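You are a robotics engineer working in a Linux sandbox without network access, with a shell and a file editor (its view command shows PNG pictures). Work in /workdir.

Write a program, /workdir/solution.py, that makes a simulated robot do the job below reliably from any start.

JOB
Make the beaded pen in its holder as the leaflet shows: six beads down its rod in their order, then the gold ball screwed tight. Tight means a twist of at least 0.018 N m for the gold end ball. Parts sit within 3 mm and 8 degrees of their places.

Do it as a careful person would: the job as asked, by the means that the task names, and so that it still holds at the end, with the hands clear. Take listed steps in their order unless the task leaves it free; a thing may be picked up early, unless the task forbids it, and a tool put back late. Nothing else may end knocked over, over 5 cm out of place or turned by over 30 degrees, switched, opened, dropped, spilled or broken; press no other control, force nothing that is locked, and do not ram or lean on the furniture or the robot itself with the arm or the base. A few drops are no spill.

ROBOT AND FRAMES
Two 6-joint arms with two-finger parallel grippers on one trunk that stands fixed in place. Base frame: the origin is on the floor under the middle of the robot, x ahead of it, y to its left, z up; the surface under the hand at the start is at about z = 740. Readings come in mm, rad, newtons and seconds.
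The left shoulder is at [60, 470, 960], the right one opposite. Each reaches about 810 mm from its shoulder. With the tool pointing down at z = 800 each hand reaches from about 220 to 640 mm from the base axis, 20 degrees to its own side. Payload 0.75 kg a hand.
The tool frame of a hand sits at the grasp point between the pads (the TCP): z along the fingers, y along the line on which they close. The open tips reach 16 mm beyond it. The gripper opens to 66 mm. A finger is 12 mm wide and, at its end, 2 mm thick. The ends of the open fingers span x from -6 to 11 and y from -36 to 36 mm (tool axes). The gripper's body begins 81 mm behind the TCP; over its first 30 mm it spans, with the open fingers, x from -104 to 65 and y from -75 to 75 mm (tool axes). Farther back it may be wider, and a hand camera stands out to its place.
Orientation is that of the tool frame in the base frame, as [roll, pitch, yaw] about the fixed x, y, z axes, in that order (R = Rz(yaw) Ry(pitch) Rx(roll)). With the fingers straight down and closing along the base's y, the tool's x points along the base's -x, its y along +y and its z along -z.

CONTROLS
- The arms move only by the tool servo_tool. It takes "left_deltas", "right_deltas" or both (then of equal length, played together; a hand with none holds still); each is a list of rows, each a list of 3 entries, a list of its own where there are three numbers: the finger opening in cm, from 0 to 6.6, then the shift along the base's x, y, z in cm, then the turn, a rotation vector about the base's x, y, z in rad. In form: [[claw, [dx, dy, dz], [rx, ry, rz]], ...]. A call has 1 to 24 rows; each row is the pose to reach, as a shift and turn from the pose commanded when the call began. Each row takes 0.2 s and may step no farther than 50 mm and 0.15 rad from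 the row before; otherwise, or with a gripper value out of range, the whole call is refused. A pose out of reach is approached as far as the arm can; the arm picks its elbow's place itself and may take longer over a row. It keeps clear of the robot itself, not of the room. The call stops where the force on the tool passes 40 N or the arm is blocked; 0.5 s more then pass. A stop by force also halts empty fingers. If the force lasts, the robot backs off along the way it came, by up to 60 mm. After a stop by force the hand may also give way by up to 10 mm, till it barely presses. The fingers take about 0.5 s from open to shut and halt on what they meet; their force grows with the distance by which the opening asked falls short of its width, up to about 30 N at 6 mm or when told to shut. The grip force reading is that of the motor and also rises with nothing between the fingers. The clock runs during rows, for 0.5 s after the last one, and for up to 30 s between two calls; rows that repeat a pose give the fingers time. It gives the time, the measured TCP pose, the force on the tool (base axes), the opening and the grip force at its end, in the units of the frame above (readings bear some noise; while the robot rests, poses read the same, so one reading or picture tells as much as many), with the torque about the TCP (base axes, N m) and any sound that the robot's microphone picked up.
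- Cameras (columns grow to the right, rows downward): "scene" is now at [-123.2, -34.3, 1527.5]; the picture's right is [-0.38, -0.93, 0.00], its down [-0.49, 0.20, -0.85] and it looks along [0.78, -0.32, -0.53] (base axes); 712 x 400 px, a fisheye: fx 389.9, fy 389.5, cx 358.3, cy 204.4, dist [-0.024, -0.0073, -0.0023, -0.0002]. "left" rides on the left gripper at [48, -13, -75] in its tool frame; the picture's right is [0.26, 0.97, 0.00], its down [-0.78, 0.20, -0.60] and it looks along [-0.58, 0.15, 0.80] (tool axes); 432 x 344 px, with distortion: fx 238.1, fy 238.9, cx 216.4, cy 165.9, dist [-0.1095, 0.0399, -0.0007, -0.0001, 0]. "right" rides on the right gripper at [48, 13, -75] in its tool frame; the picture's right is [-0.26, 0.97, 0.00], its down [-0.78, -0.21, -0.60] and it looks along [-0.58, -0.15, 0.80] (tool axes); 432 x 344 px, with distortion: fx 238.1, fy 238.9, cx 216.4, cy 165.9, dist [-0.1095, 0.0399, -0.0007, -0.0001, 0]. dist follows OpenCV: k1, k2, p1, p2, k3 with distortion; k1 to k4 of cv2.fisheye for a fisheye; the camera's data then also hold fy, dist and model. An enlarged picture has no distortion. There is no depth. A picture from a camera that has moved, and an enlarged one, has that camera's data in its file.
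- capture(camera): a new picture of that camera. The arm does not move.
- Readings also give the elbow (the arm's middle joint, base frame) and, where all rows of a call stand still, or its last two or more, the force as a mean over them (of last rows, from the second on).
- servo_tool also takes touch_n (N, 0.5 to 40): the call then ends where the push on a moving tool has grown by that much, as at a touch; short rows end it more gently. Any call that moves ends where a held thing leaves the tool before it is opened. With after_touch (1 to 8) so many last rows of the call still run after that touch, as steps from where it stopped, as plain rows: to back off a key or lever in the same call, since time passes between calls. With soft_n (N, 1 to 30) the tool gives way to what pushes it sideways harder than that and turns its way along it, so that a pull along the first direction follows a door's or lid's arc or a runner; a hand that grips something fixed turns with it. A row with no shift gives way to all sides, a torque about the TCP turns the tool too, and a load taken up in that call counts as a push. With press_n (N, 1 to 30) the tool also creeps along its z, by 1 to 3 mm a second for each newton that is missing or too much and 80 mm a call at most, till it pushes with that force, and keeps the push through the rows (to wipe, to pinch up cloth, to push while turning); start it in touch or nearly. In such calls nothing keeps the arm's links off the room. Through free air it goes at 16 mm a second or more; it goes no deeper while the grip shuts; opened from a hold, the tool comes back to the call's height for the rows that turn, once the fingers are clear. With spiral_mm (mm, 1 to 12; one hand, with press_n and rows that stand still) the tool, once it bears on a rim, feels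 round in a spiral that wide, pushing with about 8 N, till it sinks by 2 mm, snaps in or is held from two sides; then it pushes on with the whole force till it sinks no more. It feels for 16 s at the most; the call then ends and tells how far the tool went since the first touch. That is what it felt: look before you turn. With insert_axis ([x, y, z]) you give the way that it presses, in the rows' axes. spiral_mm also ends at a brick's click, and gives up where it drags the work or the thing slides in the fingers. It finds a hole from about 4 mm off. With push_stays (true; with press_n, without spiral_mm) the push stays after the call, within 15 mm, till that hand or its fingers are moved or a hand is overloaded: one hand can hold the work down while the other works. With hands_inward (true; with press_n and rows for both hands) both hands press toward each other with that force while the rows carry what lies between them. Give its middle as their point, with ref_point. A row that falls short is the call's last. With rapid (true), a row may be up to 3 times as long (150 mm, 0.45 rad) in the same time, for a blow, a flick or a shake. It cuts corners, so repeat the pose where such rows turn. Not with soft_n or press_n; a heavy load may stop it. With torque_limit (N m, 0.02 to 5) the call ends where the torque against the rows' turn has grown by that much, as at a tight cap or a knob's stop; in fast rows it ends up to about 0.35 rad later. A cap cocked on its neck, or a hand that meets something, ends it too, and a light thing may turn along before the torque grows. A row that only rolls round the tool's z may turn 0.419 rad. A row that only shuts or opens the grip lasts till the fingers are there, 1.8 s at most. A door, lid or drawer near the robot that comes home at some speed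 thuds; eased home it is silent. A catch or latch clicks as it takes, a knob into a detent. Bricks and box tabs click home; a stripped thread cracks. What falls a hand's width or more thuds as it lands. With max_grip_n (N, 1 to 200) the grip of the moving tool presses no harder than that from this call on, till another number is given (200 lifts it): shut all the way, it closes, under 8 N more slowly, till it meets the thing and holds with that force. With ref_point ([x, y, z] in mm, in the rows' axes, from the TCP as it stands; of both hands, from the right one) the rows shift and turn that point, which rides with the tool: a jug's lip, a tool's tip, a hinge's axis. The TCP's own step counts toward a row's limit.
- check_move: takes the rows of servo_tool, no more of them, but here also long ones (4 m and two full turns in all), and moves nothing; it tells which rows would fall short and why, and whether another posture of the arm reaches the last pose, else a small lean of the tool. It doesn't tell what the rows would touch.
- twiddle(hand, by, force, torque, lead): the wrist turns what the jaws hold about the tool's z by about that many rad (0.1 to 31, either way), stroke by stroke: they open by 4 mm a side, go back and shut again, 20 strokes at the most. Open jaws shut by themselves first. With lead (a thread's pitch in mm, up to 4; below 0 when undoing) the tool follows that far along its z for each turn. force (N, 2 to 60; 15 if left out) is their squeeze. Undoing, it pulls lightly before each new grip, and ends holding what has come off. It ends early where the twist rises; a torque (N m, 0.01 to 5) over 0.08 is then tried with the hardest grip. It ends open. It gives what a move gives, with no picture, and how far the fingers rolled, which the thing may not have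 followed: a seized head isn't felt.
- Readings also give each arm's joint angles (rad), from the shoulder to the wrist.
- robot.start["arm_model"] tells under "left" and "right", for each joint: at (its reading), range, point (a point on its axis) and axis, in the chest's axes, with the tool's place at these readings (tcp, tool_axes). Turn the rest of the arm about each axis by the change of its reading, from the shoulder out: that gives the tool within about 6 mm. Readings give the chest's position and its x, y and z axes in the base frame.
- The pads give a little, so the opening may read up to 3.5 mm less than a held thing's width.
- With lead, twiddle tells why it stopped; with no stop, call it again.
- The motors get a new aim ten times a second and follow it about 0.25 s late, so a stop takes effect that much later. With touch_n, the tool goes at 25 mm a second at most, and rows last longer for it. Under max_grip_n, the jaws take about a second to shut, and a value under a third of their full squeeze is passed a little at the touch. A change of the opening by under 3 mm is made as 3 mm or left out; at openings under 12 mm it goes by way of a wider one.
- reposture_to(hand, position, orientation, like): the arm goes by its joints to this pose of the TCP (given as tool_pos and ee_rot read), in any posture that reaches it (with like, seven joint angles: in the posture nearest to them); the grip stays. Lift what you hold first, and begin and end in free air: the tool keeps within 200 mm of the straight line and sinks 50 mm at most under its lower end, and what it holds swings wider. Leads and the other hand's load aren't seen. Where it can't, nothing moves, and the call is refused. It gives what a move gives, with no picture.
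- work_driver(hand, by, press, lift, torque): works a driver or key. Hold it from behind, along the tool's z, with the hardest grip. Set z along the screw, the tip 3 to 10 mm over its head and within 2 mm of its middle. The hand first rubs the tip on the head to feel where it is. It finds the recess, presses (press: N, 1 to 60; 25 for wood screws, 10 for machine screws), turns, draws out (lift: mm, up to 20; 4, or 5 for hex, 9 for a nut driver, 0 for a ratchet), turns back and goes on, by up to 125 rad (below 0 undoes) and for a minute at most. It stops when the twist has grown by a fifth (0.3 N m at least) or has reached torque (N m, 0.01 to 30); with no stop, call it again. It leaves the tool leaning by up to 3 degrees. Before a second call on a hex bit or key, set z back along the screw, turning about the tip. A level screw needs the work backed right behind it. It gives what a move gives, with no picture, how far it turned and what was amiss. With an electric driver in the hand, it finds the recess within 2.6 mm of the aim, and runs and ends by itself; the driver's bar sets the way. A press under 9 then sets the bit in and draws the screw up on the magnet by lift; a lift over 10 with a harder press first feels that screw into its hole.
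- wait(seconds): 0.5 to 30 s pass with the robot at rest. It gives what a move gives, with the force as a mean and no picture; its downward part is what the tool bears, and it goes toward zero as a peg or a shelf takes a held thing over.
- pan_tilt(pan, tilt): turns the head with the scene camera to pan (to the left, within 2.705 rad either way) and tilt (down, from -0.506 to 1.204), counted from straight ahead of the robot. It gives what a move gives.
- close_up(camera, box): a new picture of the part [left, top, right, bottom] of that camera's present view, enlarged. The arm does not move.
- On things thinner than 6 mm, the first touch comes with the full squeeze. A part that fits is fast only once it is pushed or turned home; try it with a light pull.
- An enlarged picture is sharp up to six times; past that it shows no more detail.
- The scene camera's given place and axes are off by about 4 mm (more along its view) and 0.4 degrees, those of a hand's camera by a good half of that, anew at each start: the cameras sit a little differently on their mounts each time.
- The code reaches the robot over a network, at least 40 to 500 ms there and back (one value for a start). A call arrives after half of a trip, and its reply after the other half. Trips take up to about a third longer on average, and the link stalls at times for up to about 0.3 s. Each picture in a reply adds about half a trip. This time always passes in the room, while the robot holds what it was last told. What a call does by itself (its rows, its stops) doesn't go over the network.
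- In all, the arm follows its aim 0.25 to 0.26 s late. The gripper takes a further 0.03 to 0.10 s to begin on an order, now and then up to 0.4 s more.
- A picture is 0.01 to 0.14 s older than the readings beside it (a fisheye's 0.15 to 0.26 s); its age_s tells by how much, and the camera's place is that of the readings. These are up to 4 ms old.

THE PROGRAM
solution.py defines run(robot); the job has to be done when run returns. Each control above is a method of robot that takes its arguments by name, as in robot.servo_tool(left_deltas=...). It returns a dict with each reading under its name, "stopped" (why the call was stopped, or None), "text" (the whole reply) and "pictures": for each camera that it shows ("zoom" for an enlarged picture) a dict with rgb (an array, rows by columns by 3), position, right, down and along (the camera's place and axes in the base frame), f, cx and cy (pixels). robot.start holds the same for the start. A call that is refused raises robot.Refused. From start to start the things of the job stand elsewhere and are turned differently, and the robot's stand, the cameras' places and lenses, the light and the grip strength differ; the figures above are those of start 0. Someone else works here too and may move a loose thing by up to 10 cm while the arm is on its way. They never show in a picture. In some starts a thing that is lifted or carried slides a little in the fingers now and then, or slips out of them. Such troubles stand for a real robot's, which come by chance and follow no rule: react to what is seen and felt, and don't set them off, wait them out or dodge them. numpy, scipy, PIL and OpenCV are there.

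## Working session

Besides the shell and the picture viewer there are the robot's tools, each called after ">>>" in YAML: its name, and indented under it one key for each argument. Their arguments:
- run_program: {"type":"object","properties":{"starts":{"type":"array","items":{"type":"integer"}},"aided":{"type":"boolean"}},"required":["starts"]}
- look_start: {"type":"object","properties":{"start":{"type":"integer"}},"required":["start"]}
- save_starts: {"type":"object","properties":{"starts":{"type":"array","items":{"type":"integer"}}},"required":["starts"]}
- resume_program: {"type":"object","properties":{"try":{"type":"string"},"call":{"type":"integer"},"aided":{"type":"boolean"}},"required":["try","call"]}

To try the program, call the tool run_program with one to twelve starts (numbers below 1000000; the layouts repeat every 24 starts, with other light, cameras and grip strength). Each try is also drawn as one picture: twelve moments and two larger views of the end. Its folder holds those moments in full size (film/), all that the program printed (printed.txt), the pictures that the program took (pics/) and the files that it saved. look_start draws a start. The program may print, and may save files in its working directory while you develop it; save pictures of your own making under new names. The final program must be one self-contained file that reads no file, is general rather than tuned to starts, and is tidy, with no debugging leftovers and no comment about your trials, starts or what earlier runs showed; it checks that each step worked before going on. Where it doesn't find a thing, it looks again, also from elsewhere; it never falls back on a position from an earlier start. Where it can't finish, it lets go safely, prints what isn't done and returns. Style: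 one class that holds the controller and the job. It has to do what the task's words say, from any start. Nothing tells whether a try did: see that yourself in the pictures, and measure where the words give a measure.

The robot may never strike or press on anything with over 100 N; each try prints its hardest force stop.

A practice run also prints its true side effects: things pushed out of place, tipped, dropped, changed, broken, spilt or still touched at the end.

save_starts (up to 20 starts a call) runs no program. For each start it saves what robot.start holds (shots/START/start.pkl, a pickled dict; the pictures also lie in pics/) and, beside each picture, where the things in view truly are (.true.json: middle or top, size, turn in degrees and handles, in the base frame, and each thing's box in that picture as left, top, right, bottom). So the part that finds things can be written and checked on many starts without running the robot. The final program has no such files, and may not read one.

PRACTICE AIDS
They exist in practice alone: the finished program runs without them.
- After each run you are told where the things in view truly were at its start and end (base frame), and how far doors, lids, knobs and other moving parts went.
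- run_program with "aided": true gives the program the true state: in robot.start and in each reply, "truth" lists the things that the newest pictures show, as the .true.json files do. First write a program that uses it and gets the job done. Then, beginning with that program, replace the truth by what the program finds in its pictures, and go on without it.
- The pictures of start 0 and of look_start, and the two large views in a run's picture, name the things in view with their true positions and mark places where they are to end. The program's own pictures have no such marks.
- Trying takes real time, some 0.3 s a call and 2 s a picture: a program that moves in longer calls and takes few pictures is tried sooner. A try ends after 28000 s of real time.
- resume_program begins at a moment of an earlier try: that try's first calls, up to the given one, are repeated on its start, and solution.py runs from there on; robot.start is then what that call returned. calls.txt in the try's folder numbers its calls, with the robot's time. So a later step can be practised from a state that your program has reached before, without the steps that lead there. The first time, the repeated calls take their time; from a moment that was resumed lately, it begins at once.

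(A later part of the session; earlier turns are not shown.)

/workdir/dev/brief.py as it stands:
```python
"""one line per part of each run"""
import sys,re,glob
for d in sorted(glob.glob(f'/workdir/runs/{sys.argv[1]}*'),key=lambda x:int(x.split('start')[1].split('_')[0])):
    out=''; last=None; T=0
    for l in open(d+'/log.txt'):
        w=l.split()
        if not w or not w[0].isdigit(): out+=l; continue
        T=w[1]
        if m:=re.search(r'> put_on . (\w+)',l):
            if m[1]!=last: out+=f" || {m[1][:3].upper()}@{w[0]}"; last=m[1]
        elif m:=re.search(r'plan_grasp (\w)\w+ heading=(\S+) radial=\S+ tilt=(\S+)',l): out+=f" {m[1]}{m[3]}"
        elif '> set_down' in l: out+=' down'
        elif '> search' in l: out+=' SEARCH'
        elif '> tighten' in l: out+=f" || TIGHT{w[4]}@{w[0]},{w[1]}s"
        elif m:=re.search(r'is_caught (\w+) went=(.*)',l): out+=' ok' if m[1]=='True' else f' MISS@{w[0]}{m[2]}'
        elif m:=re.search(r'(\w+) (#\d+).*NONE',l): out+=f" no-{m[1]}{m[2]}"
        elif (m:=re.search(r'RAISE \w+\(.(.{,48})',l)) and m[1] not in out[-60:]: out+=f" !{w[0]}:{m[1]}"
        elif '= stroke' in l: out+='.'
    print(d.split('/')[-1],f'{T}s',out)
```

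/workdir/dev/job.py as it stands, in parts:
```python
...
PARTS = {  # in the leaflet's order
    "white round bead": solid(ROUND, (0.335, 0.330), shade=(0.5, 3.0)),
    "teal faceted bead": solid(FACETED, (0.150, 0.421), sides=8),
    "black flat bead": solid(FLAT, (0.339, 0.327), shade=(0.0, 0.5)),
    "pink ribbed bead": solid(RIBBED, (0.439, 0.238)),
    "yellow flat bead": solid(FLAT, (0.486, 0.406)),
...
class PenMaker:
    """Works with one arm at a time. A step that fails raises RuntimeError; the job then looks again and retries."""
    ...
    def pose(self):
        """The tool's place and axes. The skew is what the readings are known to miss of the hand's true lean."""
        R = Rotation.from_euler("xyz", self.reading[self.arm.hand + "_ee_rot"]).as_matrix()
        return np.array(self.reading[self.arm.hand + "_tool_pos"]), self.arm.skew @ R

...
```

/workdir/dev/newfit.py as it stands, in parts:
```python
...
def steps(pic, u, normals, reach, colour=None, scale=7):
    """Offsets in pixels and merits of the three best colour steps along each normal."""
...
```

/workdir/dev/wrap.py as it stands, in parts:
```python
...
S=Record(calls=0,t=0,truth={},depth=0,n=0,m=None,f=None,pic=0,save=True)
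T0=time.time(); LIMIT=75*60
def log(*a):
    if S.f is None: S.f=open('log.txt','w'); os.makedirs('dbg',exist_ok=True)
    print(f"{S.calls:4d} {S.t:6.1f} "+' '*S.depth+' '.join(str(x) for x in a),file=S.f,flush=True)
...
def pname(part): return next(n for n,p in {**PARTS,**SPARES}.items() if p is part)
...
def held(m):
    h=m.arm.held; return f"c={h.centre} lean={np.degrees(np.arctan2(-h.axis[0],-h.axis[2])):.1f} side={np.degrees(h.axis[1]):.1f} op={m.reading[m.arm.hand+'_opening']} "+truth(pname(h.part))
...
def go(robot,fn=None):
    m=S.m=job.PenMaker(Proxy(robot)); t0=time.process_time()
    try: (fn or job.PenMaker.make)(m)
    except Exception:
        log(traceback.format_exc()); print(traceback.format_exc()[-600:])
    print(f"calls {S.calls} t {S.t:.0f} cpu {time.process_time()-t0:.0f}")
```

```bash
cd /workdir; cat >> dev/wrap.py <<'EOF'
def drills(robot,drops=0,hide=()):
    """practice only: let parts fall on the way to the rod, and hide one from the survey"""
    rng=np.random.default_rng(int(abs(robot.start['left_tool_pos'][0])*10)+drills.seed)
    todo=set(rng.choice(list(PARTS),drops,replace=False)); hide=set(hide); log('drills',todo,hide)
    thread,play,pick=job.PenMaker.thread,job.PenMaker.play,job.PenMaker.pick
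    def th(self):
        name=pname(self.arm.held.part)
        if name in todo:
            todo.remove(name)
            def pl(steps,**o):
                del self.play
                k=int(rng.integers(1,len(steps)+1)); play(self,steps[:k-1]+[(steps[k-1][0],30),(steps[min(k,len(steps)-1)][0],30)])
                self.arm.held=None; self.robot.wait(seconds=1); raise RuntimeError(f'drill drop at row {k}/{len(steps)} z={self.pose()[0]}')
            self.play=pl
        return thread(self)
    def pk(self,name):
        if name in hide: hide.remove(name); self.items.pop(name,None)
        return pick(self,name)
    job.PenMaker.thread,job.PenMaker.pick=th,pk
drills.seed=0
EOF
cat > solution.py <<'EOF'
import sys; sys.path.insert(0,'/workdir/dev')
import wrap
def run(robot):
    wrap.drills(robot,drops=2,hide=['teal faceted bead'])
    wrap.go(robot)
EOF
cat dev/stub.py; sed -i 's/LIMIT=75\*60/LIMIT=95*60/' dev/wrap.py; python3 -c "
import sys; sys.path.insert(0,'dev'); import wrap; print('ok')"
```

```text
import sys; sys.path.insert(0,'/workdir/dev')
import wrap
def run(robot):
    wrap.go(robot)
ok
```

>>> run_program:
  starts: [0,1,2,3,5,7,9,11]
  aided: true

```text
start 0: the program ran to its end; ended at 840 s after 582 calls; force stops 0; side effects: none; picture: runs/029_start0/film.png
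truly, at the start (base frame, mm): white round bead middle [358.0, 69.0, 748.0], turned -112.0 degrees; teal faceted bead middle [498.0, 46.0, 747.0], turned 81.0 degrees; black flat bead middle [497.0, -178.0, 763.0], turned -100.0 degrees; pink ribbed bead middle [568.0, 269.0, 751.0], turned -20.0 degrees; yellow flat bead middle [447.0, -142.0, 763.0], turned -100.0 degrees; purple round bead middle [428.0, 247.0, 748.0], turned 2.0 degrees; gold end ball middle [548.0, 152.0, 760.0], turned -100.0 degrees; pink pen blank middle [475.0, -40.0, 829.0], turned -90.0 degrees; bead board middle [536.0, 163.0, 752.0], turned -110.0 degrees; blue faceted bead middle [572.0, 179.0, 765.0], turned -110.0 degrees; red round bead middle [429.0, -249.0, 766.0], turned -100.0 degrees; bead board middle [465.0, -200.0, 752.0], turned -100.0 degrees; green ribbed bead middle [488.0, -232.0, 769.0], turned -100.0 degrees
truly, at the end (base frame, mm): white round bead middle [475.0, -40.0, 825.0], turned 32.0 degrees; teal faceted bead middle [475.0, -40.0, 841.0], turned 114.0 degrees; black flat bead middle [475.0, -40.0, 854.0], turned -150.0 degrees; pink ribbed bead middle [475.0, -40.0, 869.0], turned 75.0 degrees; yellow flat bead middle [475.0, -40.0, 885.0], turned 155.0 degrees; purple round bead middle [475.0, -39.0, 898.0], turned 143.0 degrees; gold end ball middle [475.0, -40.0, 915.0], turned 133.0 degrees; white supply box middle [550.0, 460.0, 767.0], turned -87.0 degrees; brown supply box middle [560.0, -540.0, 767.0], turned -94.0 degrees; bead board middle [465.0, -200.0, 752.0], turned -99.0 degrees; blue faceted bead middle [572.0, 179.0, 765.0], turned -116.0 degrees
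Setback: drill drop at row 2/9 z=[359.0 70.1 900.0]
Setback: the part isn't in the fingers
Setback: drill drop at row 9/20 z=[561.0 138.9 972.3]
The pen is finished.
calls 582 t 840 cpu 155

start 1: the program ran to its end; ended at 784 s after 549 calls; force stops 0; side effects: none; picture: runs/029_start1/film.png
truly, at the start (base frame, mm): white round bead middle [328.0, -77.0, 749.0], turned 128.0 degrees; black flat bead middle [453.0, 11.0, 763.0], turned -79.0 degrees; pink ribbed bead middle [618.0, 179.0, 751.0], turned -121.0 degrees; yellow flat bead middle [393.0, 27.0, 763.0], turned -79.0 degrees; purple round bead middle [417.0, 261.0, 748.0], turned 157.0 degrees; gold end ball middle [456.0, 342.0, 748.0], turned 30.0 degrees; red round bead middle [413.0, -79.0, 766.0], turned -79.0 degrees; green ribbed bead middle [463.0, -42.0, 769.0], turned -79.0 degrees; bead board middle [430.0, -21.0, 752.0], turned -79.0 degrees; blue faceted bead middle [553.0, 372.0, 765.0], turned -90.0 degrees; bead board middle [525.0, 345.0, 752.0], turned -90.0 degrees; brown supply box middle [610.0, -340.0, 767.0], turned -94.0 degrees
truly, at the end (base frame, mm): teal faceted bead middle [525.0, 161.0, 841.0], turned -145.0 degrees; black flat bead middle [525.0, 161.0, 854.0], turned -160.0 degrees; pink ribbed bead middle [525.0, 161.0, 869.0], turned 171.0 degrees; yellow flat bead middle [525.0, 160.0, 885.0], turned 126.0 degrees; purple round bead middle [525.0, 160.0, 898.0], turned -123.0 degrees; gold end ball middle [525.0, 160.0, 915.0], turned -39.0 degrees; blue faceted bead middle [553.0, 372.0, 765.0], turned -90.0 degrees; bead board middle [525.0, 345.0, 752.0], turned -90.0 degrees; brown supply box middle [610.0, -340.0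, 767.0], turned -94.0 degrees
Setback: the teal faceted bead isn't where it seemed to be
Setback: the teal faceted bead isn't where it seemed to be
Setback: drill drop at row 1/8 z=[619.8 172.4 880.4]
Setback: drill drop at row 9/9 z=[518.2 153.3 980.3]
The pen is finished.
calls 549 t 784 cpu 151

start 2: the program ran to its end; ended at 1074 s after 879 calls; force stops 0; side effects: none; picture: runs/029_start2/film.png
truly, at the start (base frame, mm): white round bead middle [574.0, 86.0, 748.0], turned -33.0 degrees; teal faceted bead middle [415.0, 234.0, 747.0], turned 158.0 degrees; black flat bead middle [533.0, -154.0, 763.0], turned -64.0 degrees; pink ribbed bead middle [651.0, 104.0, 751.0], turned 24.0 degrees; yellow flat bead middle [470.0, -155.0, 763.0], turned -64.0 degrees; gold end ball middle [412.0, 198.0, 748.0], turned -9.0 degrees; pink pen blank middle [525.0, 10.0, 829.0], turned -90.0 degrees; bead board middle [520.0, -191.0, 752.0], turned -64.0 degrees; red round bead middle [519.0, -252.0, 766.0], turned -64.0 degrees; green ribbed bead middle [557.0, -203.0, 769.0], turned -64.0 degrees; bead board middle [525.0, 195.0, 752.0], turned -90.0 degrees; blue faceted bead middle [553.0, 222.0, 765.0], turned -90.0 degrees
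truly, at the end (base frame, mm): white round bead middle [525.0, 10.0, 825.0], turned -13.0 degrees; teal faceted bead middle [525.0, 10.0, 841.0], turned 32.0 degrees; black flat bead middle [525.0, 10.0, 854.0], turned 32.0 degrees; pink ribbed bead middle [525.0, 10.0, 869.0], turned 77.0 degrees; yellow flat bead middle [525.0, 10.0, 885.0], turned 73.0 degrees; purple round bead middle [525.0, 10.0, 898.0], turned 75.0 degrees; gold end ball middle [525.0, 10.0, 915.0], turned -131.0 degrees; white supply box middle [600.0, 510.0, 767.0], turned -87.0 degrees; brown supply box middle [610.0, -490.0, 767.0], turned -94.0 degrees; blue faceted bead middle [553.0, 222.0, 765.0], turned -90.0 degrees; bead board middle [525.0, 195.0, 752.0], turned -90.0 degrees; bead board middle [518.0, -191.0, 752.0], turned -63.0 degrees
Setback: drill drop at row 13/19 z=[505.7 -37.7 981.5]
Setback: drill drop at row 8/26 z=[442.9 147.3 974.2]
The pen is finished.
calls 879 t 1074 cpu 160

start 3: the program ran to its end; ended at 1044 s after 763 calls; force stops 1, the hardest at 40 N; side effects: none; picture: runs/029_start3/film.png
truly, at the start (base frame, mm): white round bead middle [423.0, 52.0, 749.0], turned -47.0 degrees; teal faceted bead middle [463.0, 375.0, 747.0], turned 102.0 degrees; black flat bead middle [549.0, -145.0, 763.0], turned -102.0 degrees; pink ribbed bead middle [617.0, 127.0, 751.0], turned 36.0 degrees; yellow flat bead middle [500.0, -107.0, 763.0], turned -102.0 degrees; purple round bead middle [400.0, -33.0, 748.0], turned 105.0 degrees; gold end ball middle [601.0, 272.0, 748.0], turned 33.0 degrees; red round bead middle [477.0, -213.0, 766.0], turned -102.0 degrees; green ribbed bead middle [538.0, -198.0, 769.0], turned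 -102.0 degrees; bead board middle [516.0, -166.0, 752.0], turned -102.0 degrees; pink pen blank middle [525.0, 60.0, 829.0], turned -90.0 degrees; brown supply box middle [610.0, -440.0, 767.0], turned -94.0 degrees; bead board middle [525.0, 245.0, 752.0], turned -90.0 degrees; blue faceted bead middle [553.0, 272.0, 765.0], turned -90.0 degrees
truly, at the end (base frame, mm): white round bead middle [525.0, 60.0, 825.0], turned -54.0 degrees; teal faceted bead middle [525.0, 60.0, 841.0], turned 167.0 degrees; pink ribbed bead middle [525.0, 60.0, 869.0], turned -46.0 degrees; yellow flat bead middle [525.0, 60.0, 885.0], turned 85.0 degrees; purple round bead middle [525.0, 60.0, 898.0], turned -129.0 degrees; gold end ball middle [525.0, 60.0, 915.0], turned -80.0 degrees; blue faceted bead middle [553.0, 272.0, 766.0], turned -90.0 degrees; brown supply box middle [610.0, -440.0, 767.0], turned -94.0 degrees; white supply box middle [600.0, 560.0, 767.0], turned -87.0 degrees; bead board middle [525.0, 245.0, 752.0], turned -90.0 degrees
Setback: drill drop at row 14/31 z=[520.0 266.7 974.3]
Setback: the part is no longer where it was seen
Setback: drill drop at row 1/15 z=[552.6 -134.9 898.7]
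Setback: the part has turned in the fingers
Setback: the left arm stopped short: stopped in row 1 (left hand): the force on the tool passed its limit at 40 N (the readings are from after the stop); the commanded pose is now the measured one
The pen is finished.
calls 763 t 1044 cpu 163

start 5: the program ran to its end; ended at 699 s after 493 calls; force stops 0; side effects: none; picture: runs/029_start5/film.png
truly, at the start (base frame, mm): teal faceted bead middle [376.0, 23.0, 747.0], turned -12.0 degrees; black flat bead middle [427.0, -120.0, 763.0], turned -61.0 degrees; pink ribbed bead middle [352.0, 130.0, 751.0], turned -67.0 degrees; yellow flat bead middle [365.0, -124.0, 763.0], turned -61.0 degrees; purple round bead middle [399.0, 157.0, 748.0], turned 141.0 degrees; gold end ball middle [554.0, 229.0, 748.0], turned 86.0 degrees; blue faceted bead middle [481.0, 251.0, 765.0], turned -83.0 degrees; bead board middle [456.0, 221.0, 752.0], turned -83.0 degrees; green ribbed bead middle [454.0, -167.0, 769.0], turned -61.0 degrees; pink pen blank middle [475.0, 60.0, 829.0], turned -90.0 degrees; red round bead middle [418.0, -218.0, 766.0], turned -61.0 degrees; bead board middle [416.0, -157.0, 752.0], turned -61.0 degrees
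truly, at the end (base frame, mm): teal faceted bead middle [476.0, 60.0, 841.0], turned 13.0 degrees; black flat bead middle [476.0, 60.0, 854.0], turned -50.0 degrees; pink ribbed bead middle [476.0, 60.0, 869.0], turned 153.0 degrees; yellow flat bead middle [476.0, 60.0, 885.0], turned -55.0 degrees; purple round bead middle [476.0, 60.0, 898.0], turned 11.0 degrees; gold end ball middle [476.0, 60.0, 915.0], turned 8.0 degrees; brown supply box middle [560.0, -440.0, 767.0], turned -94.0 degrees; blue faceted bead middle [481.0, 251.0, 765.0], turned -83.0 degrees; white supply box middle [550.0, 560.0, 767.0], turned -87.0 degrees; bead board middle [456.0, 221.0, 752.0], turned -83.0 degrees
Setback: drill drop at row 7/9 z=[505.7 56.9 975.2]
Setback: drill drop at row 13/14 z=[473.4 66.2 1004.9]
The pen is finished.
calls 493 t 699 cpu 137

start 7: the program ran to its end; ended at 473 s after 337 calls; force stops 0; side effects: none; picture: runs/029_start7/film.png
truly, at the start (base frame, mm): white round bead middle [559.0, -213.0, 748.0], turned -66.0 degrees; teal faceted bead middle [567.0, 53.0, 747.0], turned -125.0 degrees; black flat bead middle [426.0, -262.0, 763.0], turned -64.0 degrees; yellow flat bead middle [364.0, -262.0, 763.0], turned -64.0 degrees; purple round bead middle [380.0, 165.0, 748.0], turned 60.0 degrees; gold end ball middle [455.0, 162.0, 748.0], turned -90.0 degrees; blue faceted bead middle [503.0, 72.0, 765.0], turned -90.0 degrees; bead board middle [475.0, 45.0, 752.0], turned -90.0 degrees; pink pen blank middle [475.0, -140.0, 829.0], turned -90.0 degrees; red round bead middle [412.0, -359.0, 766.0], turned -64.0 degrees; green ribbed bead middle [450.0, -310.0, 769.0], turned -64.0 degrees; bead board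 middle [413.0, -298.0, 752.0], turned -64.0 degrees
truly, at the end (base frame, mm): teal faceted bead middle [184.0, 6.0, 750.0], turned -145.0 degrees; pink ribbed bead middle [599.0, -107.0, 751.0], turned -178.0 degrees; purple round bead middle [380.0, 165.0, 748.0], turned 60.0 degrees; gold end ball middle [455.0, 162.0, 748.0], turned -90.0 degrees; red round bead middle [412.0, -359.0, 766.0], turned -64.0 degrees; white supply box middle [550.0, 360.0, 767.0], turned -87.0 degrees; green ribbed bead middle [450.0, -310.0, 769.0], turned -64.0 degrees; bead board middle [413.0, -298.0, 752.0], turned -64.0 degrees; brown supply box middle [560.0, -640.0, 767.0], turned -94.0 degrees
Setback: drill drop at row 8/19 z=[393.5 -83.0 996.4]
Setback: the teal faceted bead is nowhere to be seen
Setback: the teal faceted bead is nowhere to be seen
Setback: the teal faceted bead is nowhere to be seen
Setback: the teal faceted bead is nowhere to be seen
Setback: the teal faceted bead is nowhere to be seen
Not done (the teal faceted bead is nowhere to be seen): the teal faceted bead isn't on the rod; the black flat bead isn't on the rod; the pink ribbed bead isn't on the rod; the yellow flat bead isn't on the rod; the purple round bead isn't on the rod; the gold end ball isn't on the rod; the ball isn't screwed tight
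calls 337 t 473 cpu 132

start 9: the program ran to its end; ended at 1111 s after 856 calls; force stops 0; side effects: none; picture: runs/029_start9/film.png
truly, at the start (base frame, mm): white round bead middle [401.0, -14.0, 748.0], turned -176.0 degrees; teal faceted bead middle [515.0, 142.0, 747.0], turned -144.0 degrees; black flat bead middle [546.0, -73.0, 763.0], turned -60.0 degrees; pink ribbed bead middle [592.0, 148.0, 751.0], turned 51.0 degrees; yellow flat bead middle [484.0, -77.0, 763.0], turned -60.0 degrees; purple round bead middle [438.0, 140.0, 748.0], turned -179.0 degrees; gold end ball middle [492.0, 350.0, 748.0], turned -139.0 degrees; blue faceted bead middle [553.0, 272.0, 765.0], turned -90.0 degrees; bead board middle [525.0, 245.0, 752.0], turned -90.0 degrees; pink pen blank middle [525.0, 60.0, 829.0], turned -90.0 degrees; red round bead middle [537.0, -171.0, 766.0], turned -60.0 degrees; bead board middle [535.0, -111.0, 752.0], turned -60.0 degrees; green ribbed bead middle [573.0, -120.0, 769.0], turned -60.0 degrees
truly, at the end (base frame, mm): white round bead middle [525.0, 60.0, 825.0], turned 122.0 degrees; teal faceted bead middle [525.0, 60.0, 841.0], turned -148.0 degrees; pink ribbed bead middle [525.0, 61.0, 869.0], turned 153.0 degrees; yellow flat bead middle [525.0, 61.0, 885.0], turned -34.0 degrees; purple round bead middle [525.0, 61.0, 898.0], turned -35.0 degrees; gold end ball middle [525.0, 61.0, 915.0], turned 144.0 degrees; brown supply box middle [610.0, -440.0, 767.0], turned -94.0 degrees; blue faceted bead middle [553.0, 272.0, 765.0], turned -90.0 degrees; white supply box middle [600.0, 560.0, 767.0], turned -87.0 degrees; bead board middle [525.0, 245.0, 752.0], turned -90.0 degrees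; red round bead middle [536.0, -169.0, 766.0], turned -61.0 degrees
Setback: drill drop at row 8/8 z=[520.4 60.7 984.8]
Setback: drill drop at row 7/8 z=[523.8 59.4 981.2]
Setback: the left arm stopped short: stopped in row 4 (left hand): the held thing left the tool; the commanded pose is now the measured one
The pen is finished.
calls 856 t 1111 cpu 158

start 11: the program ran to its end; ended at 983 s after 751 calls; force stops 0; side effects: none; picture: runs/029_start11/film.png
truly, at the start (base frame, mm): teal faceted bead middle [428.0, -32.0, 747.0], turned -82.0 degrees; black flat bead middle [411.0, -182.0, 763.0], turned -127.0 degrees; pink ribbed bead middle [576.0, 169.0, 751.0], turned 28.0 degrees; yellow flat bead middle [383.0, -127.0, 763.0], turned -127.0 degrees; purple round bead middle [379.0, 32.0, 748.0], turned 69.0 degrees; gold end ball middle [466.0, 85.0, 748.0], turned -54.0 degrees; pink pen blank middle [475.0, 10.0, 829.0], turned -90.0 degrees; bead board middle [475.0, 195.0, 752.0], turned -90.0 degrees; blue faceted bead middle [503.0, 222.0, 765.0], turned -90.0 degrees; red round bead middle [318.0, -213.0, 766.0], turned -127.0 degrees; green ribbed bead middle [379.0, -226.0, 769.0], turned -127.0 degrees; bead board middle [373.0, -187.0, 752.0], turned -127.0 degrees
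truly, at the end (base frame, mm): teal faceted bead middle [475.0, 10.0, 841.0], turned -63.0 degrees; black flat bead middle [475.0, 10.0, 853.0], turned 108.0 degrees; pink ribbed bead middle [475.0, 10.0, 869.0], turned 15.0 degrees; yellow flat bead middle [475.0, 10.0, 885.0], turned -87.0 degrees; purple round bead middle [657.0, 87.0, 749.0], turned -87.0 degrees; gold end ball middle [475.0, 10.0, 915.0], turned 56.0 degrees; white supply box middle [550.0, 510.0, 767.0], turned -87.0 degrees; brown supply box middle [560.0, -490.0, 767.0], turned -94.0 degrees; blue faceted bead middle [503.0, 222.0, 765.0], turned -90.0 degrees; green ribbed bead middle [379.0, -224.0, 769.0], turned -127.0 degrees; bead board middle [475.0, 195.0, 752.0], turned -90.0 degrees
Setback: drill drop at row 7/9 z=[497.9 45.2 985.1]
Setback: drill drop at row 9/10 z=[471.3 13.2 984.2]
Setback: the last bead doesn't show on the rod
Setback: the last bead doesn't show on the rod
Setback: the last bead doesn't show on the rod
Setback: the last bead doesn't show on the rod
Setback: the last bead doesn't show on the rod
Setback: the last bead doesn't show on the rod
Not done (the last bead doesn't show on the rod): the ball isn't screwed tight
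calls 751 t 983 cpu 152
```

```bash
cd /workdir
python3 dev/brief.py 029; grep -n "put_on . purple\|put_on . gold" runs/029_start11/log.txt
```

```text
029_start0 839.5s  || WHI@34 r27 !52:drill drop at row 2/9 z=[359.0 70.1 900.0]') r22 no-track#16 no-recog#17 !77:the part isn't in the fingers") down r22 l15 down r22 ok || TEA@165 SEARCH l32 ok || BLA@203 r32 ok || PIN@238 l37 l-36 !259:drill drop at row 9/20 z=[561.0 138.9 972.3]') l22 l-15 down r32 ok || YEL@335 r32 ok || PUR@370 l37 ok || GOL@406 l32 ok || TIGHTl@436,645.0s....................
029_start1 783.4s  || WHI@27 l27 r28 down l32 ok || TEA@100 SEARCH l27 no-recog#18 no-recog#19 !112:the teal faceted bead isn't where it seemed to b l42 no-recog#20 no-recog#21 !120:the teal faceted bead isn't where it seemed to b l37 ok || BLA@161 l27 ok || PIN@200 SEARCH l32 !224:drill drop at row 1/8 z=[619.8 172.4 880.4]') SEARCH l32 ok || YEL@275 l22 !290:drill drop at row 9/9 z=[518.2 153.3 980.3]') l42 ok || PUR@332 l32 MISS@363[4.1 -3.1 0.3] ok || GOL@387 l22 ok || TIGHTl@422,620.9s................
029_start2 1073.6s  || WHI@34 l32 ok || TEA@73 SEARCH l37 ok || BLA@127 r42 ok || PIN@170 l37 ok || YEL@207 r42 !226:drill drop at row 13/19 z=[505.7 -37.7 981.5]') l37 ok || PUR@267 l37 ok || GOL@311 l37 !326:drill drop at row 8/26 z=[442.9 147.3 974.2]') l37 r42 down l37 l42 down l37 MISS@426[1.6 -1.8 -0.4] ok || TIGHTl@442,643.9s.........................................
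029_start3 1043.5s  || WHI@34 l32 r-36 down l32 ok || TEA@115 SEARCH l32 !147:drill drop at row 14/31 z=[520.0 266.7 974.3]') l37 no-track#26 !162:the part is no longer where it was seen') l37 ok || BLA@215 r42 !236:drill drop at row 1/15 z=[552.6 -134.9 898.7]') r27 down l32 ok || PIN@308 l32 ok || YEL@344 r42 !365:the part has turned in the fingers') down l32 ok || PUR@418 l32 ok || GOL@468 l27 ok || TIGHTl@503,747.0s........................ !703:the left arm stopped short: stopped in row 1 (le || TIGHTl@708,983.8s....
029_start5 698.2s  || WHI@34 l42 !56:drill drop at row 7/9 z=[505.7 56.9 975.2]') l27 ok || TEA@98 SEARCH l32 !118:drill drop at row 13/14 z=[473.4 66.2 1004.9]') l22 ok || BLA@158 l37 ok || PIN@196 l32 ok || YEL@235 l32 ok || PUR@279 l32 ok || GOL@316 l22 ok || TIGHTl@349,506.1s...................
029_start7 472.7s  || WHI@34 r22 ok || TEA@74 SEARCH l32 down r32 !120:drill drop at row 8/19 z=[393.5 -83.0 996.4]') SEARCH !163:the teal faceted bead is nowhere to be seen') SEARCH SEARCH SEARCH !292:the teal faceted bead is nowhere to be seen') SEARCH
029_start9 1110.4s  || WHI@34 l27 !51:drill drop at row 8/8 z=[520.4 60.7 984.8]') l27 down l32 r-15 down l27 ok || TEA@161 SEARCH l32 ok || BLA@203 r42 ok || PIN@248 l27 ok || YEL@288 l37 !305:drill drop at row 7/8 z=[523.8 59.4 981.2]') r37 MISS@336[0.8 0.3 -4.4] MISS@352[1.0 0.2 -5.8] ok || PUR@376 l32 ok || GOL@417 l27 ok || TIGHTl@462,675.6s.......................... !706:the left arm stopped short: stopped in row 4 (le || TIGHTl@711,957.4s...............
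029_start11 981.8s  || WHI@34 r37 ok || TEA@71 SEARCH r37 ok || BLA@119 r32 ok || PIN@155 l27 !171:drill drop at row 7/9 z=[497.9 45.2 985.1]') l27 ok || YEL@209 l32 MISS@237[1.6 -1.4 4.2] ok || PUR@263 r32 ok || GOL@300 l32 !315:drill drop at row 9/10 z=[471.3 13.2 984.2]') l32 l42 down l27 MISS@380[4.1 -2.9 0.0] ok || TIGHTl@396,581.9s.......................... no-track#160 !632:the last bead doesn't show on the rod") || TIGHTl@635,847.1s. no-track#165 !650:the last bead doesn't show on the rod") || TIGHTl@653,870.0s. no-track#170 !670:the last bead doesn't show on the rod") || TIGHTl@673,893.9s.. no-track#176 !695:the last bead doesn't show on the rod") || TIGHTl@698,922.3s.. no-track#183 !718:the last bead doesn't show on the rod") || TIGHTl@721,948.0s... no-track#191 !748:the last bead doesn't show on the rod")
311: 263  379.4 > put_on l purple round bead
357: 300  432.5 > put_on r gold end ball
379: 317  468.1 > put_on l gold end ball
```

```bash
cd /workdir; grep -v "= move\|set_fingers" runs/029_start11/log.txt | awk '$1>=296 && $1<=420' | cut -c1-190; 
```

```text
 299  432.5  = survey pen=[472.0 14.0] boards=2 gree[378 -222 768]0.82 red [317 -210 766]0.79 blue[501 227 766]0.74 gold[464 89 748]0.60 purp[624 17 748]0.29
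 300  432.5  = is_on purp True purp@300:[474.0, 10.0, 898.0] t1 y75
 300  432.5 > put_on r gold end ball
 302  432.5  = survey pen=[472.0 14.0] boards=2 gree[378 -222 768]0.82 red [317 -210 766]0.79 blue[501 227 766]0.73 gold[464 89 748]0.60
 302  432.5  = is_on gold False gold@302:[466.0, 85.0, 748.0] t0 y-54
 302  432.5  > pick r gold end ball
 302  432.5   = plan_grasp left heading=-90 radial=-43 tilt=32 op=29.9 merit=24.5
 305  450.6   recog #68 gold d=[3.9 -3.0 -1.0] tool=[15.1 2.3 64.6] axis=[-1.5 1.2]+ sc=0.89 hole=0.00 0.5s
 305  450.6   > close_in l gold . [4.0 0.0 11.8] R
 307  453.0    track #69 gold d=[0.0 0.4 0.0] tool=[12.8 -2.8 25.6] axis=[-1.5 2.6]+ sc=0.84 hole=0.00 0.1s
 309  454.6    track #70 gold d=[-0.3 0.5 0.3] tool=[4.8 -1.6 9.9] axis=[-0.3 0.7]+ sc=0.80 hole=0.00 0.1s
 313  459.5   track #71 gold d=[0.1 0.6 0.6] tool=[5.2 0.1 9.6] axis=[-0.9 0.8]+ sc=0.86 hole=0.00 0.1s
 313  459.5   = inspect c=[5.2 0.1 9.6] lean=31.4 side=-1.0 op=15.2 gold@313:[465.0, 85.0, 788.0] t0 y-54
 313  459.5  > thread l
 315  464.2   RAISE RuntimeError('drill drop at row 9/10 z=[471.3 13.2 984.2]')
 315  464.2  RAISE RuntimeError('drill drop at row 9/10 z=[471.3 13.2 984.2]')
 315  464.2 > clear_hand l
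 317  468.1 > put_on l gold end ball
 319  468.1  = survey pen=[472.0 14.0] boards=2 gree[378 -222 768]0.82 red [317 -210 766]0.79 blue[501 227 766]0.73 gold[351 154 748]0.57
 320  468.1  = is_on gold False gold@320:[352.0, 150.0, 748.0] t90 y46
 320  468.1  > pick l gold end ball
 320  468.1   = plan_grasp left heading=150 radial=-47 tilt=32 op=29.9 merit=24.6
 324  484.9   recog #72 gold d=[2.2 -4.4 -1.2] tool=[22.3 2.3 60.9] axis=[46.8 -43.1]- sc=0.80 hole=0.43 0.5s
 324  484.9   = plan_grasp left heading=-28 radial=-47 tilt=42 op=29.9 merit=4.6
 328  495.6   recog #73 gold d=[1.6 -1.0 -1.5] tool=[26.8 3.9 62.0] axis=[-47.2 42.8]+ sc=0.85 hole=0.00 0.6s
 328  495.6   > close_in l gold . [4.2 0.0 11.8] R
 330  498.1    track #74 gold d=[0.2 0.0 0.3] tool=[19.1 1.8 23.8] axis=[46.5 -43.5]- sc=0.85 hole=0.00 0.1s
 332  499.7    track #75 gold d=[-0.4 0.3 -0.0] tool=[6.1 -0.2 10.7] axis=[-47.0 43.0]+ sc=0.85 hole=0.00 0.1s
 334  501.1    track #76 gold d=[0.3 -0.3 0.2] tool=[5.2 -0.5 10.8] axis=[-46.7 43.3]+ sc=0.83 hole=0.00 0.1s
 338  505.8   track #77 gold d=[-0.9 0.7 -0.1] tool=[4.8 0.1 10.9] axis=[48.1 -41.9]- sc=0.78 hole=0.00 0.1s
 338  505.8   = inspect c=[4.8 0.1 10.9] lean=-48.4 side=13.7 op=15.9 gold@338:[353.0, 152.0, 789.0] t91 y47
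 338  505.8  > set_down l
 340  513.1   > lower l [4.8 0.1 10.9] [330.0 -50.0 783.0] R range(10, 70, 4)
 349  525.2   = lower went=[1.5 -1.6 -34.6]
 355  532.8  = survey pen=[472.0 14.0] boards=2 gree[378 -222 768]0.82 red [317 -210 766]0.79 blue[501 227 766]0.73 gold[329 -49 748]0.58
 356  532.8  = is_on gold False gold@356:[332.0, -52.0, 748.0] t0 y168
 356  532.8  > pick l gold end ball
 356  532.8   = plan_grasp left heading=-60 radial=-63 tilt=27 op=29.9 merit=24.9
 359  544.8   recog #78 gold d=[4.1 -2.3 -2.0] tool=[11.8 2.8 65.4] axis=[-1.2 -1.3]+ sc=0.77 hole=0.00 0.5s
 359  544.8   > close_in l gold . [3.8 0.0 11.6] R
 361  547.2    track #79 gold d=[-0.2 0.5 0.2] tool=[10.9 -2.4 23.6] axis=[0.5 -0.9]+ sc=0.69 hole=0.00 0.1s
 363  548.8    track #80 gold d=[-0.4 0.3 0.3] tool=[5.0 -0.4 10.1] axis=[-0.6 0.5]+ sc=0.73 hole=0.00 0.1s
 367  553.7   track #81 gold d=[-0.4 0.8 0.7] tool=[4.8 0.1 9.9] axis=[-0.9 -0.2]+ sc=0.84 hole=0.00 0.1s
 367  553.7   = inspect c=[4.8 0.1 9.9] lean=26.8 side=-1.0 op=15.2 gold@367:[335.0, -48.0, 787.0] t0 y169
 367  553.7  > thread l
 370  557.5   track #82 purp d=[-0.6 -0.1 -0.7] tool=[26.4 0.8 47.0] axis=[-1.2 0.4]+ sc=0.90 hole=0.81 0.1s
 370  557.5   gap 187.57 [-139.6 -57.7 -111.1] gold@370:[476.0, 9.0, 941.0] t1 y-179
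 370  557.5   > align l [475.4 10.6 911.5]
 372  558.9    track #83 gold d=[0.1 -0.1 -0.1] tool=[4.7 0.1 10.0] axis=[0.2 -0.1]+ sc=0.91 hole=0.00 0.1s
 372  558.9    = inspect c=[4.7 0.1 10.0] lean=27.2 side=-1.0 op=15.2 gold@372:[475.0, 8.0, 929.0] t1 y-179
 373  558.9    track #84 purp d=[-0.2 0.2 0.2] tool=[20.2 1.3 36.1] axis=[-1.3 0.4]+ sc=0.87 hole=0.68 0.1s
 373  558.9    gap 30.44 [0.9 -1.9 30.4] gold@373:[475.0, 8.0, 929.0] t1 y-179
 373  558.9   = align tip=[475.1 10.7 911.7] off=[0.2 -1.4 8.6] elbow=1.042 pink@373:[474.0, 10.0, 829.0] t1 y-90 gold@373:[475.0, 8.0, 929.0] t1 y-179
 377  563.8   > lower l [8.4 0.2 17.1] [475.1 10.7 911.7] R (2, 6)
 379  567.3   = lower went=[4.2 -2.9 0.1]
 380  567.3   track #85 gold d=[0.0 -0.0 -0.1] tool=[4.7 0.1 10.1] axis=[-0.4 0.2]+ sc=0.89 hole=0.00 0.1s
 380  567.3   = inspect c=[4.7 0.1 10.1] lean=27.6 side=-1.0 op=15.2 gold@380:[479.0, 7.0, 920.0] t1 y-179
 380  567.3   track #86 purp d=[-2.8 1.1 -1.8] tool=[17.6 -0.9 28.5] axis=[-0.2 -0.5]+ sc=0.87 hole=0.68 0.1s
 380  567.3   gap 22.51 [2.8 -1.1 22.3] gold@380:[479.0, 7.0, 920.0] t1 y-179
 380  567.3   = is_caught False went=[4.1 -2.9 0.0]
 382  569.4   track #87 purp d=[1.5 -1.8 0.0] tool=[21.6 0.8 48.3] axis=[-0.3 -0.5]+ sc=0.89 hole=0.73 0.1s
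 382  569.4   gap 22.22 [3.4 -1.5 21.9] gold@382:[475.0, 10.0, 940.0] t1 y-179
 382  569.4   > align l [476.7 8.9 911.7]
 384  571.1    track #88 gold d=[0.0 0.0 0.0] tool=[4.7 0.1 10.1] axis=[-0.2 0.6]+ sc=0.90 hole=0.00 0.1s
 384  571.1    = inspect c=[4.7 0.1 10.1] lean=27.2 side=-0.9 op=15.2 gold@384:[477.0, 7.0, 930.0] t1 y-179
 385  571.1    track #89 purp d=[-0.2 0.1 -0.1] tool=[21.2 1.0 36.8] axis=[-0.5 -0.3]+ sc=0.88 hole=0.70 0.1s
 385  571.1    gap 31.53 [1.3 -1.7 31.5] gold@385:[477.0, 7.0, 930.0] t1 y-179
 385  571.1   = align tip=[476.5 9.0 911.6] off=[0.7 -1.2 9.7] elbow=1.047 pink@385:[475.0, 10.0, 829.0] t1 y-90 gold@385:[477.0, 7.0, 930.0] t1 y-179
 386  572.8   > lower l [8.4 0.3 17.2] [476.5 9.0 911.6] R (2, 6)
 388  575.3   = lower went=[1.9 -1.4 -1.5]
 389  575.3   track #90 gold d=[0.0 -0.1 -0.1] tool=[4.7 0.1 10.2] axis=[0.6 -1.6]+ sc=0.79 hole=0.00 0.1s
 389  575.3   = inspect c=[4.7 0.1 10.2] lean=29.9 side=-1.5 op=15.2 gold@389:[478.0, 7.0, 919.0] t2 y-179
 389  575.3   track #91 purp d=[-0.2 0.1 -0.0] tool=[14.7 0.3 28.1] axis=[1.0 -1.3]+ sc=0.76 hole=0.47 0.1s
 389  575.3   gap 20.53 [0.2 -0.1 20.5] gold@389:[478.0, 7.0, 919.0] t2 y-179
 389  575.3   = is_caught True went=[1.7 -1.1 -1.6]
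 395  581.9  = survey pen=[472.0 14.0] boards=2 gree[378 -222 768]0.82 red [317 -210 766]0.79 blue[501 227 766]0.73 gold[652 18 748]0.20
 396  581.9  = is_on gold True gold@396:[474.0, 11.0, 919.0] t1 y-179
 396  581.9 > tighten l
 399  591.6  recog #92 gold d=[-1.8 0.5 1.4] tool=[13.6 -0.9 62.6] axis=[-0.4 0.1]+ sc=0.95 hole=0.00 0.5s
 399  591.6  > close_in l gold . [0.5 0.0 7.5] R
 401  594.0   track #93 gold d=[-0.2 0.3 0.2] tool=[7.2 -1.3 20.8] axis=[-1.4 1.1]+ sc=0.93 hole=0.00 0.1s
 403  595.7   track #94 gold d=[0.2 0.1 -0.0] tool=[0.9 0.6 5.5] axis=[-1.8 1.4]+ sc=0.95 hole=0.00 0.1s
 406  599.6  = stroke by=0.60 resisted=False elbow=0.92 before: gold@406:[476.0, 9.0, 919.0] t1 y149 pink@406:[476.0, 10.0, 829.0] t1 y-90
 408  600.7  track #95 gold d=[2.8 -2.4 -0.3] tool=[-4.8 1.4 7.7] axis=[-1.2 0.6]+ sc=0.92 hole=0.00 0.1s
 408  600.7  > close_in l gold . [0.5 0.0 7.5] R
 410  602.2   track #96 gold d=[0.1 -0.2 0.1] tool=[2.5 -0.8 7.7] axis=[-0.7 0.3]+ sc=0.92 hole=0.00 0.1s
 413  606.6  = stroke by=1.00 resisted=False elbow=0.86 before: gold@413:[475.0, 10.0, 919.0] t0 y105 pink@413:[475.0, 10.0, 829.0] t0 y-90
 415  608.1  track #97 gold d=[-1.4 1.3 -0.1] tool=[4.8 0.1 7.0] axis=[-0.4 0.2]+ sc=0.93 hole=0.00 0.1s
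 415  608.1  > close_in l gold . [0.5 0.0 7.5] R
 418  610.5   track #98 gold d=[0.3 0.1 0.0] tool=[1.1 0.6 6.6] axis=[-0.9 0.4]+ sc=0.85 hole=0.00 0.1s
 420  614.2  STOPPED stopped in row 4 (left hand): the torque grew by the amount asked [-0.7, -0.2, 0.7] [-0.02, 0.0, -0.06] 15.2
```

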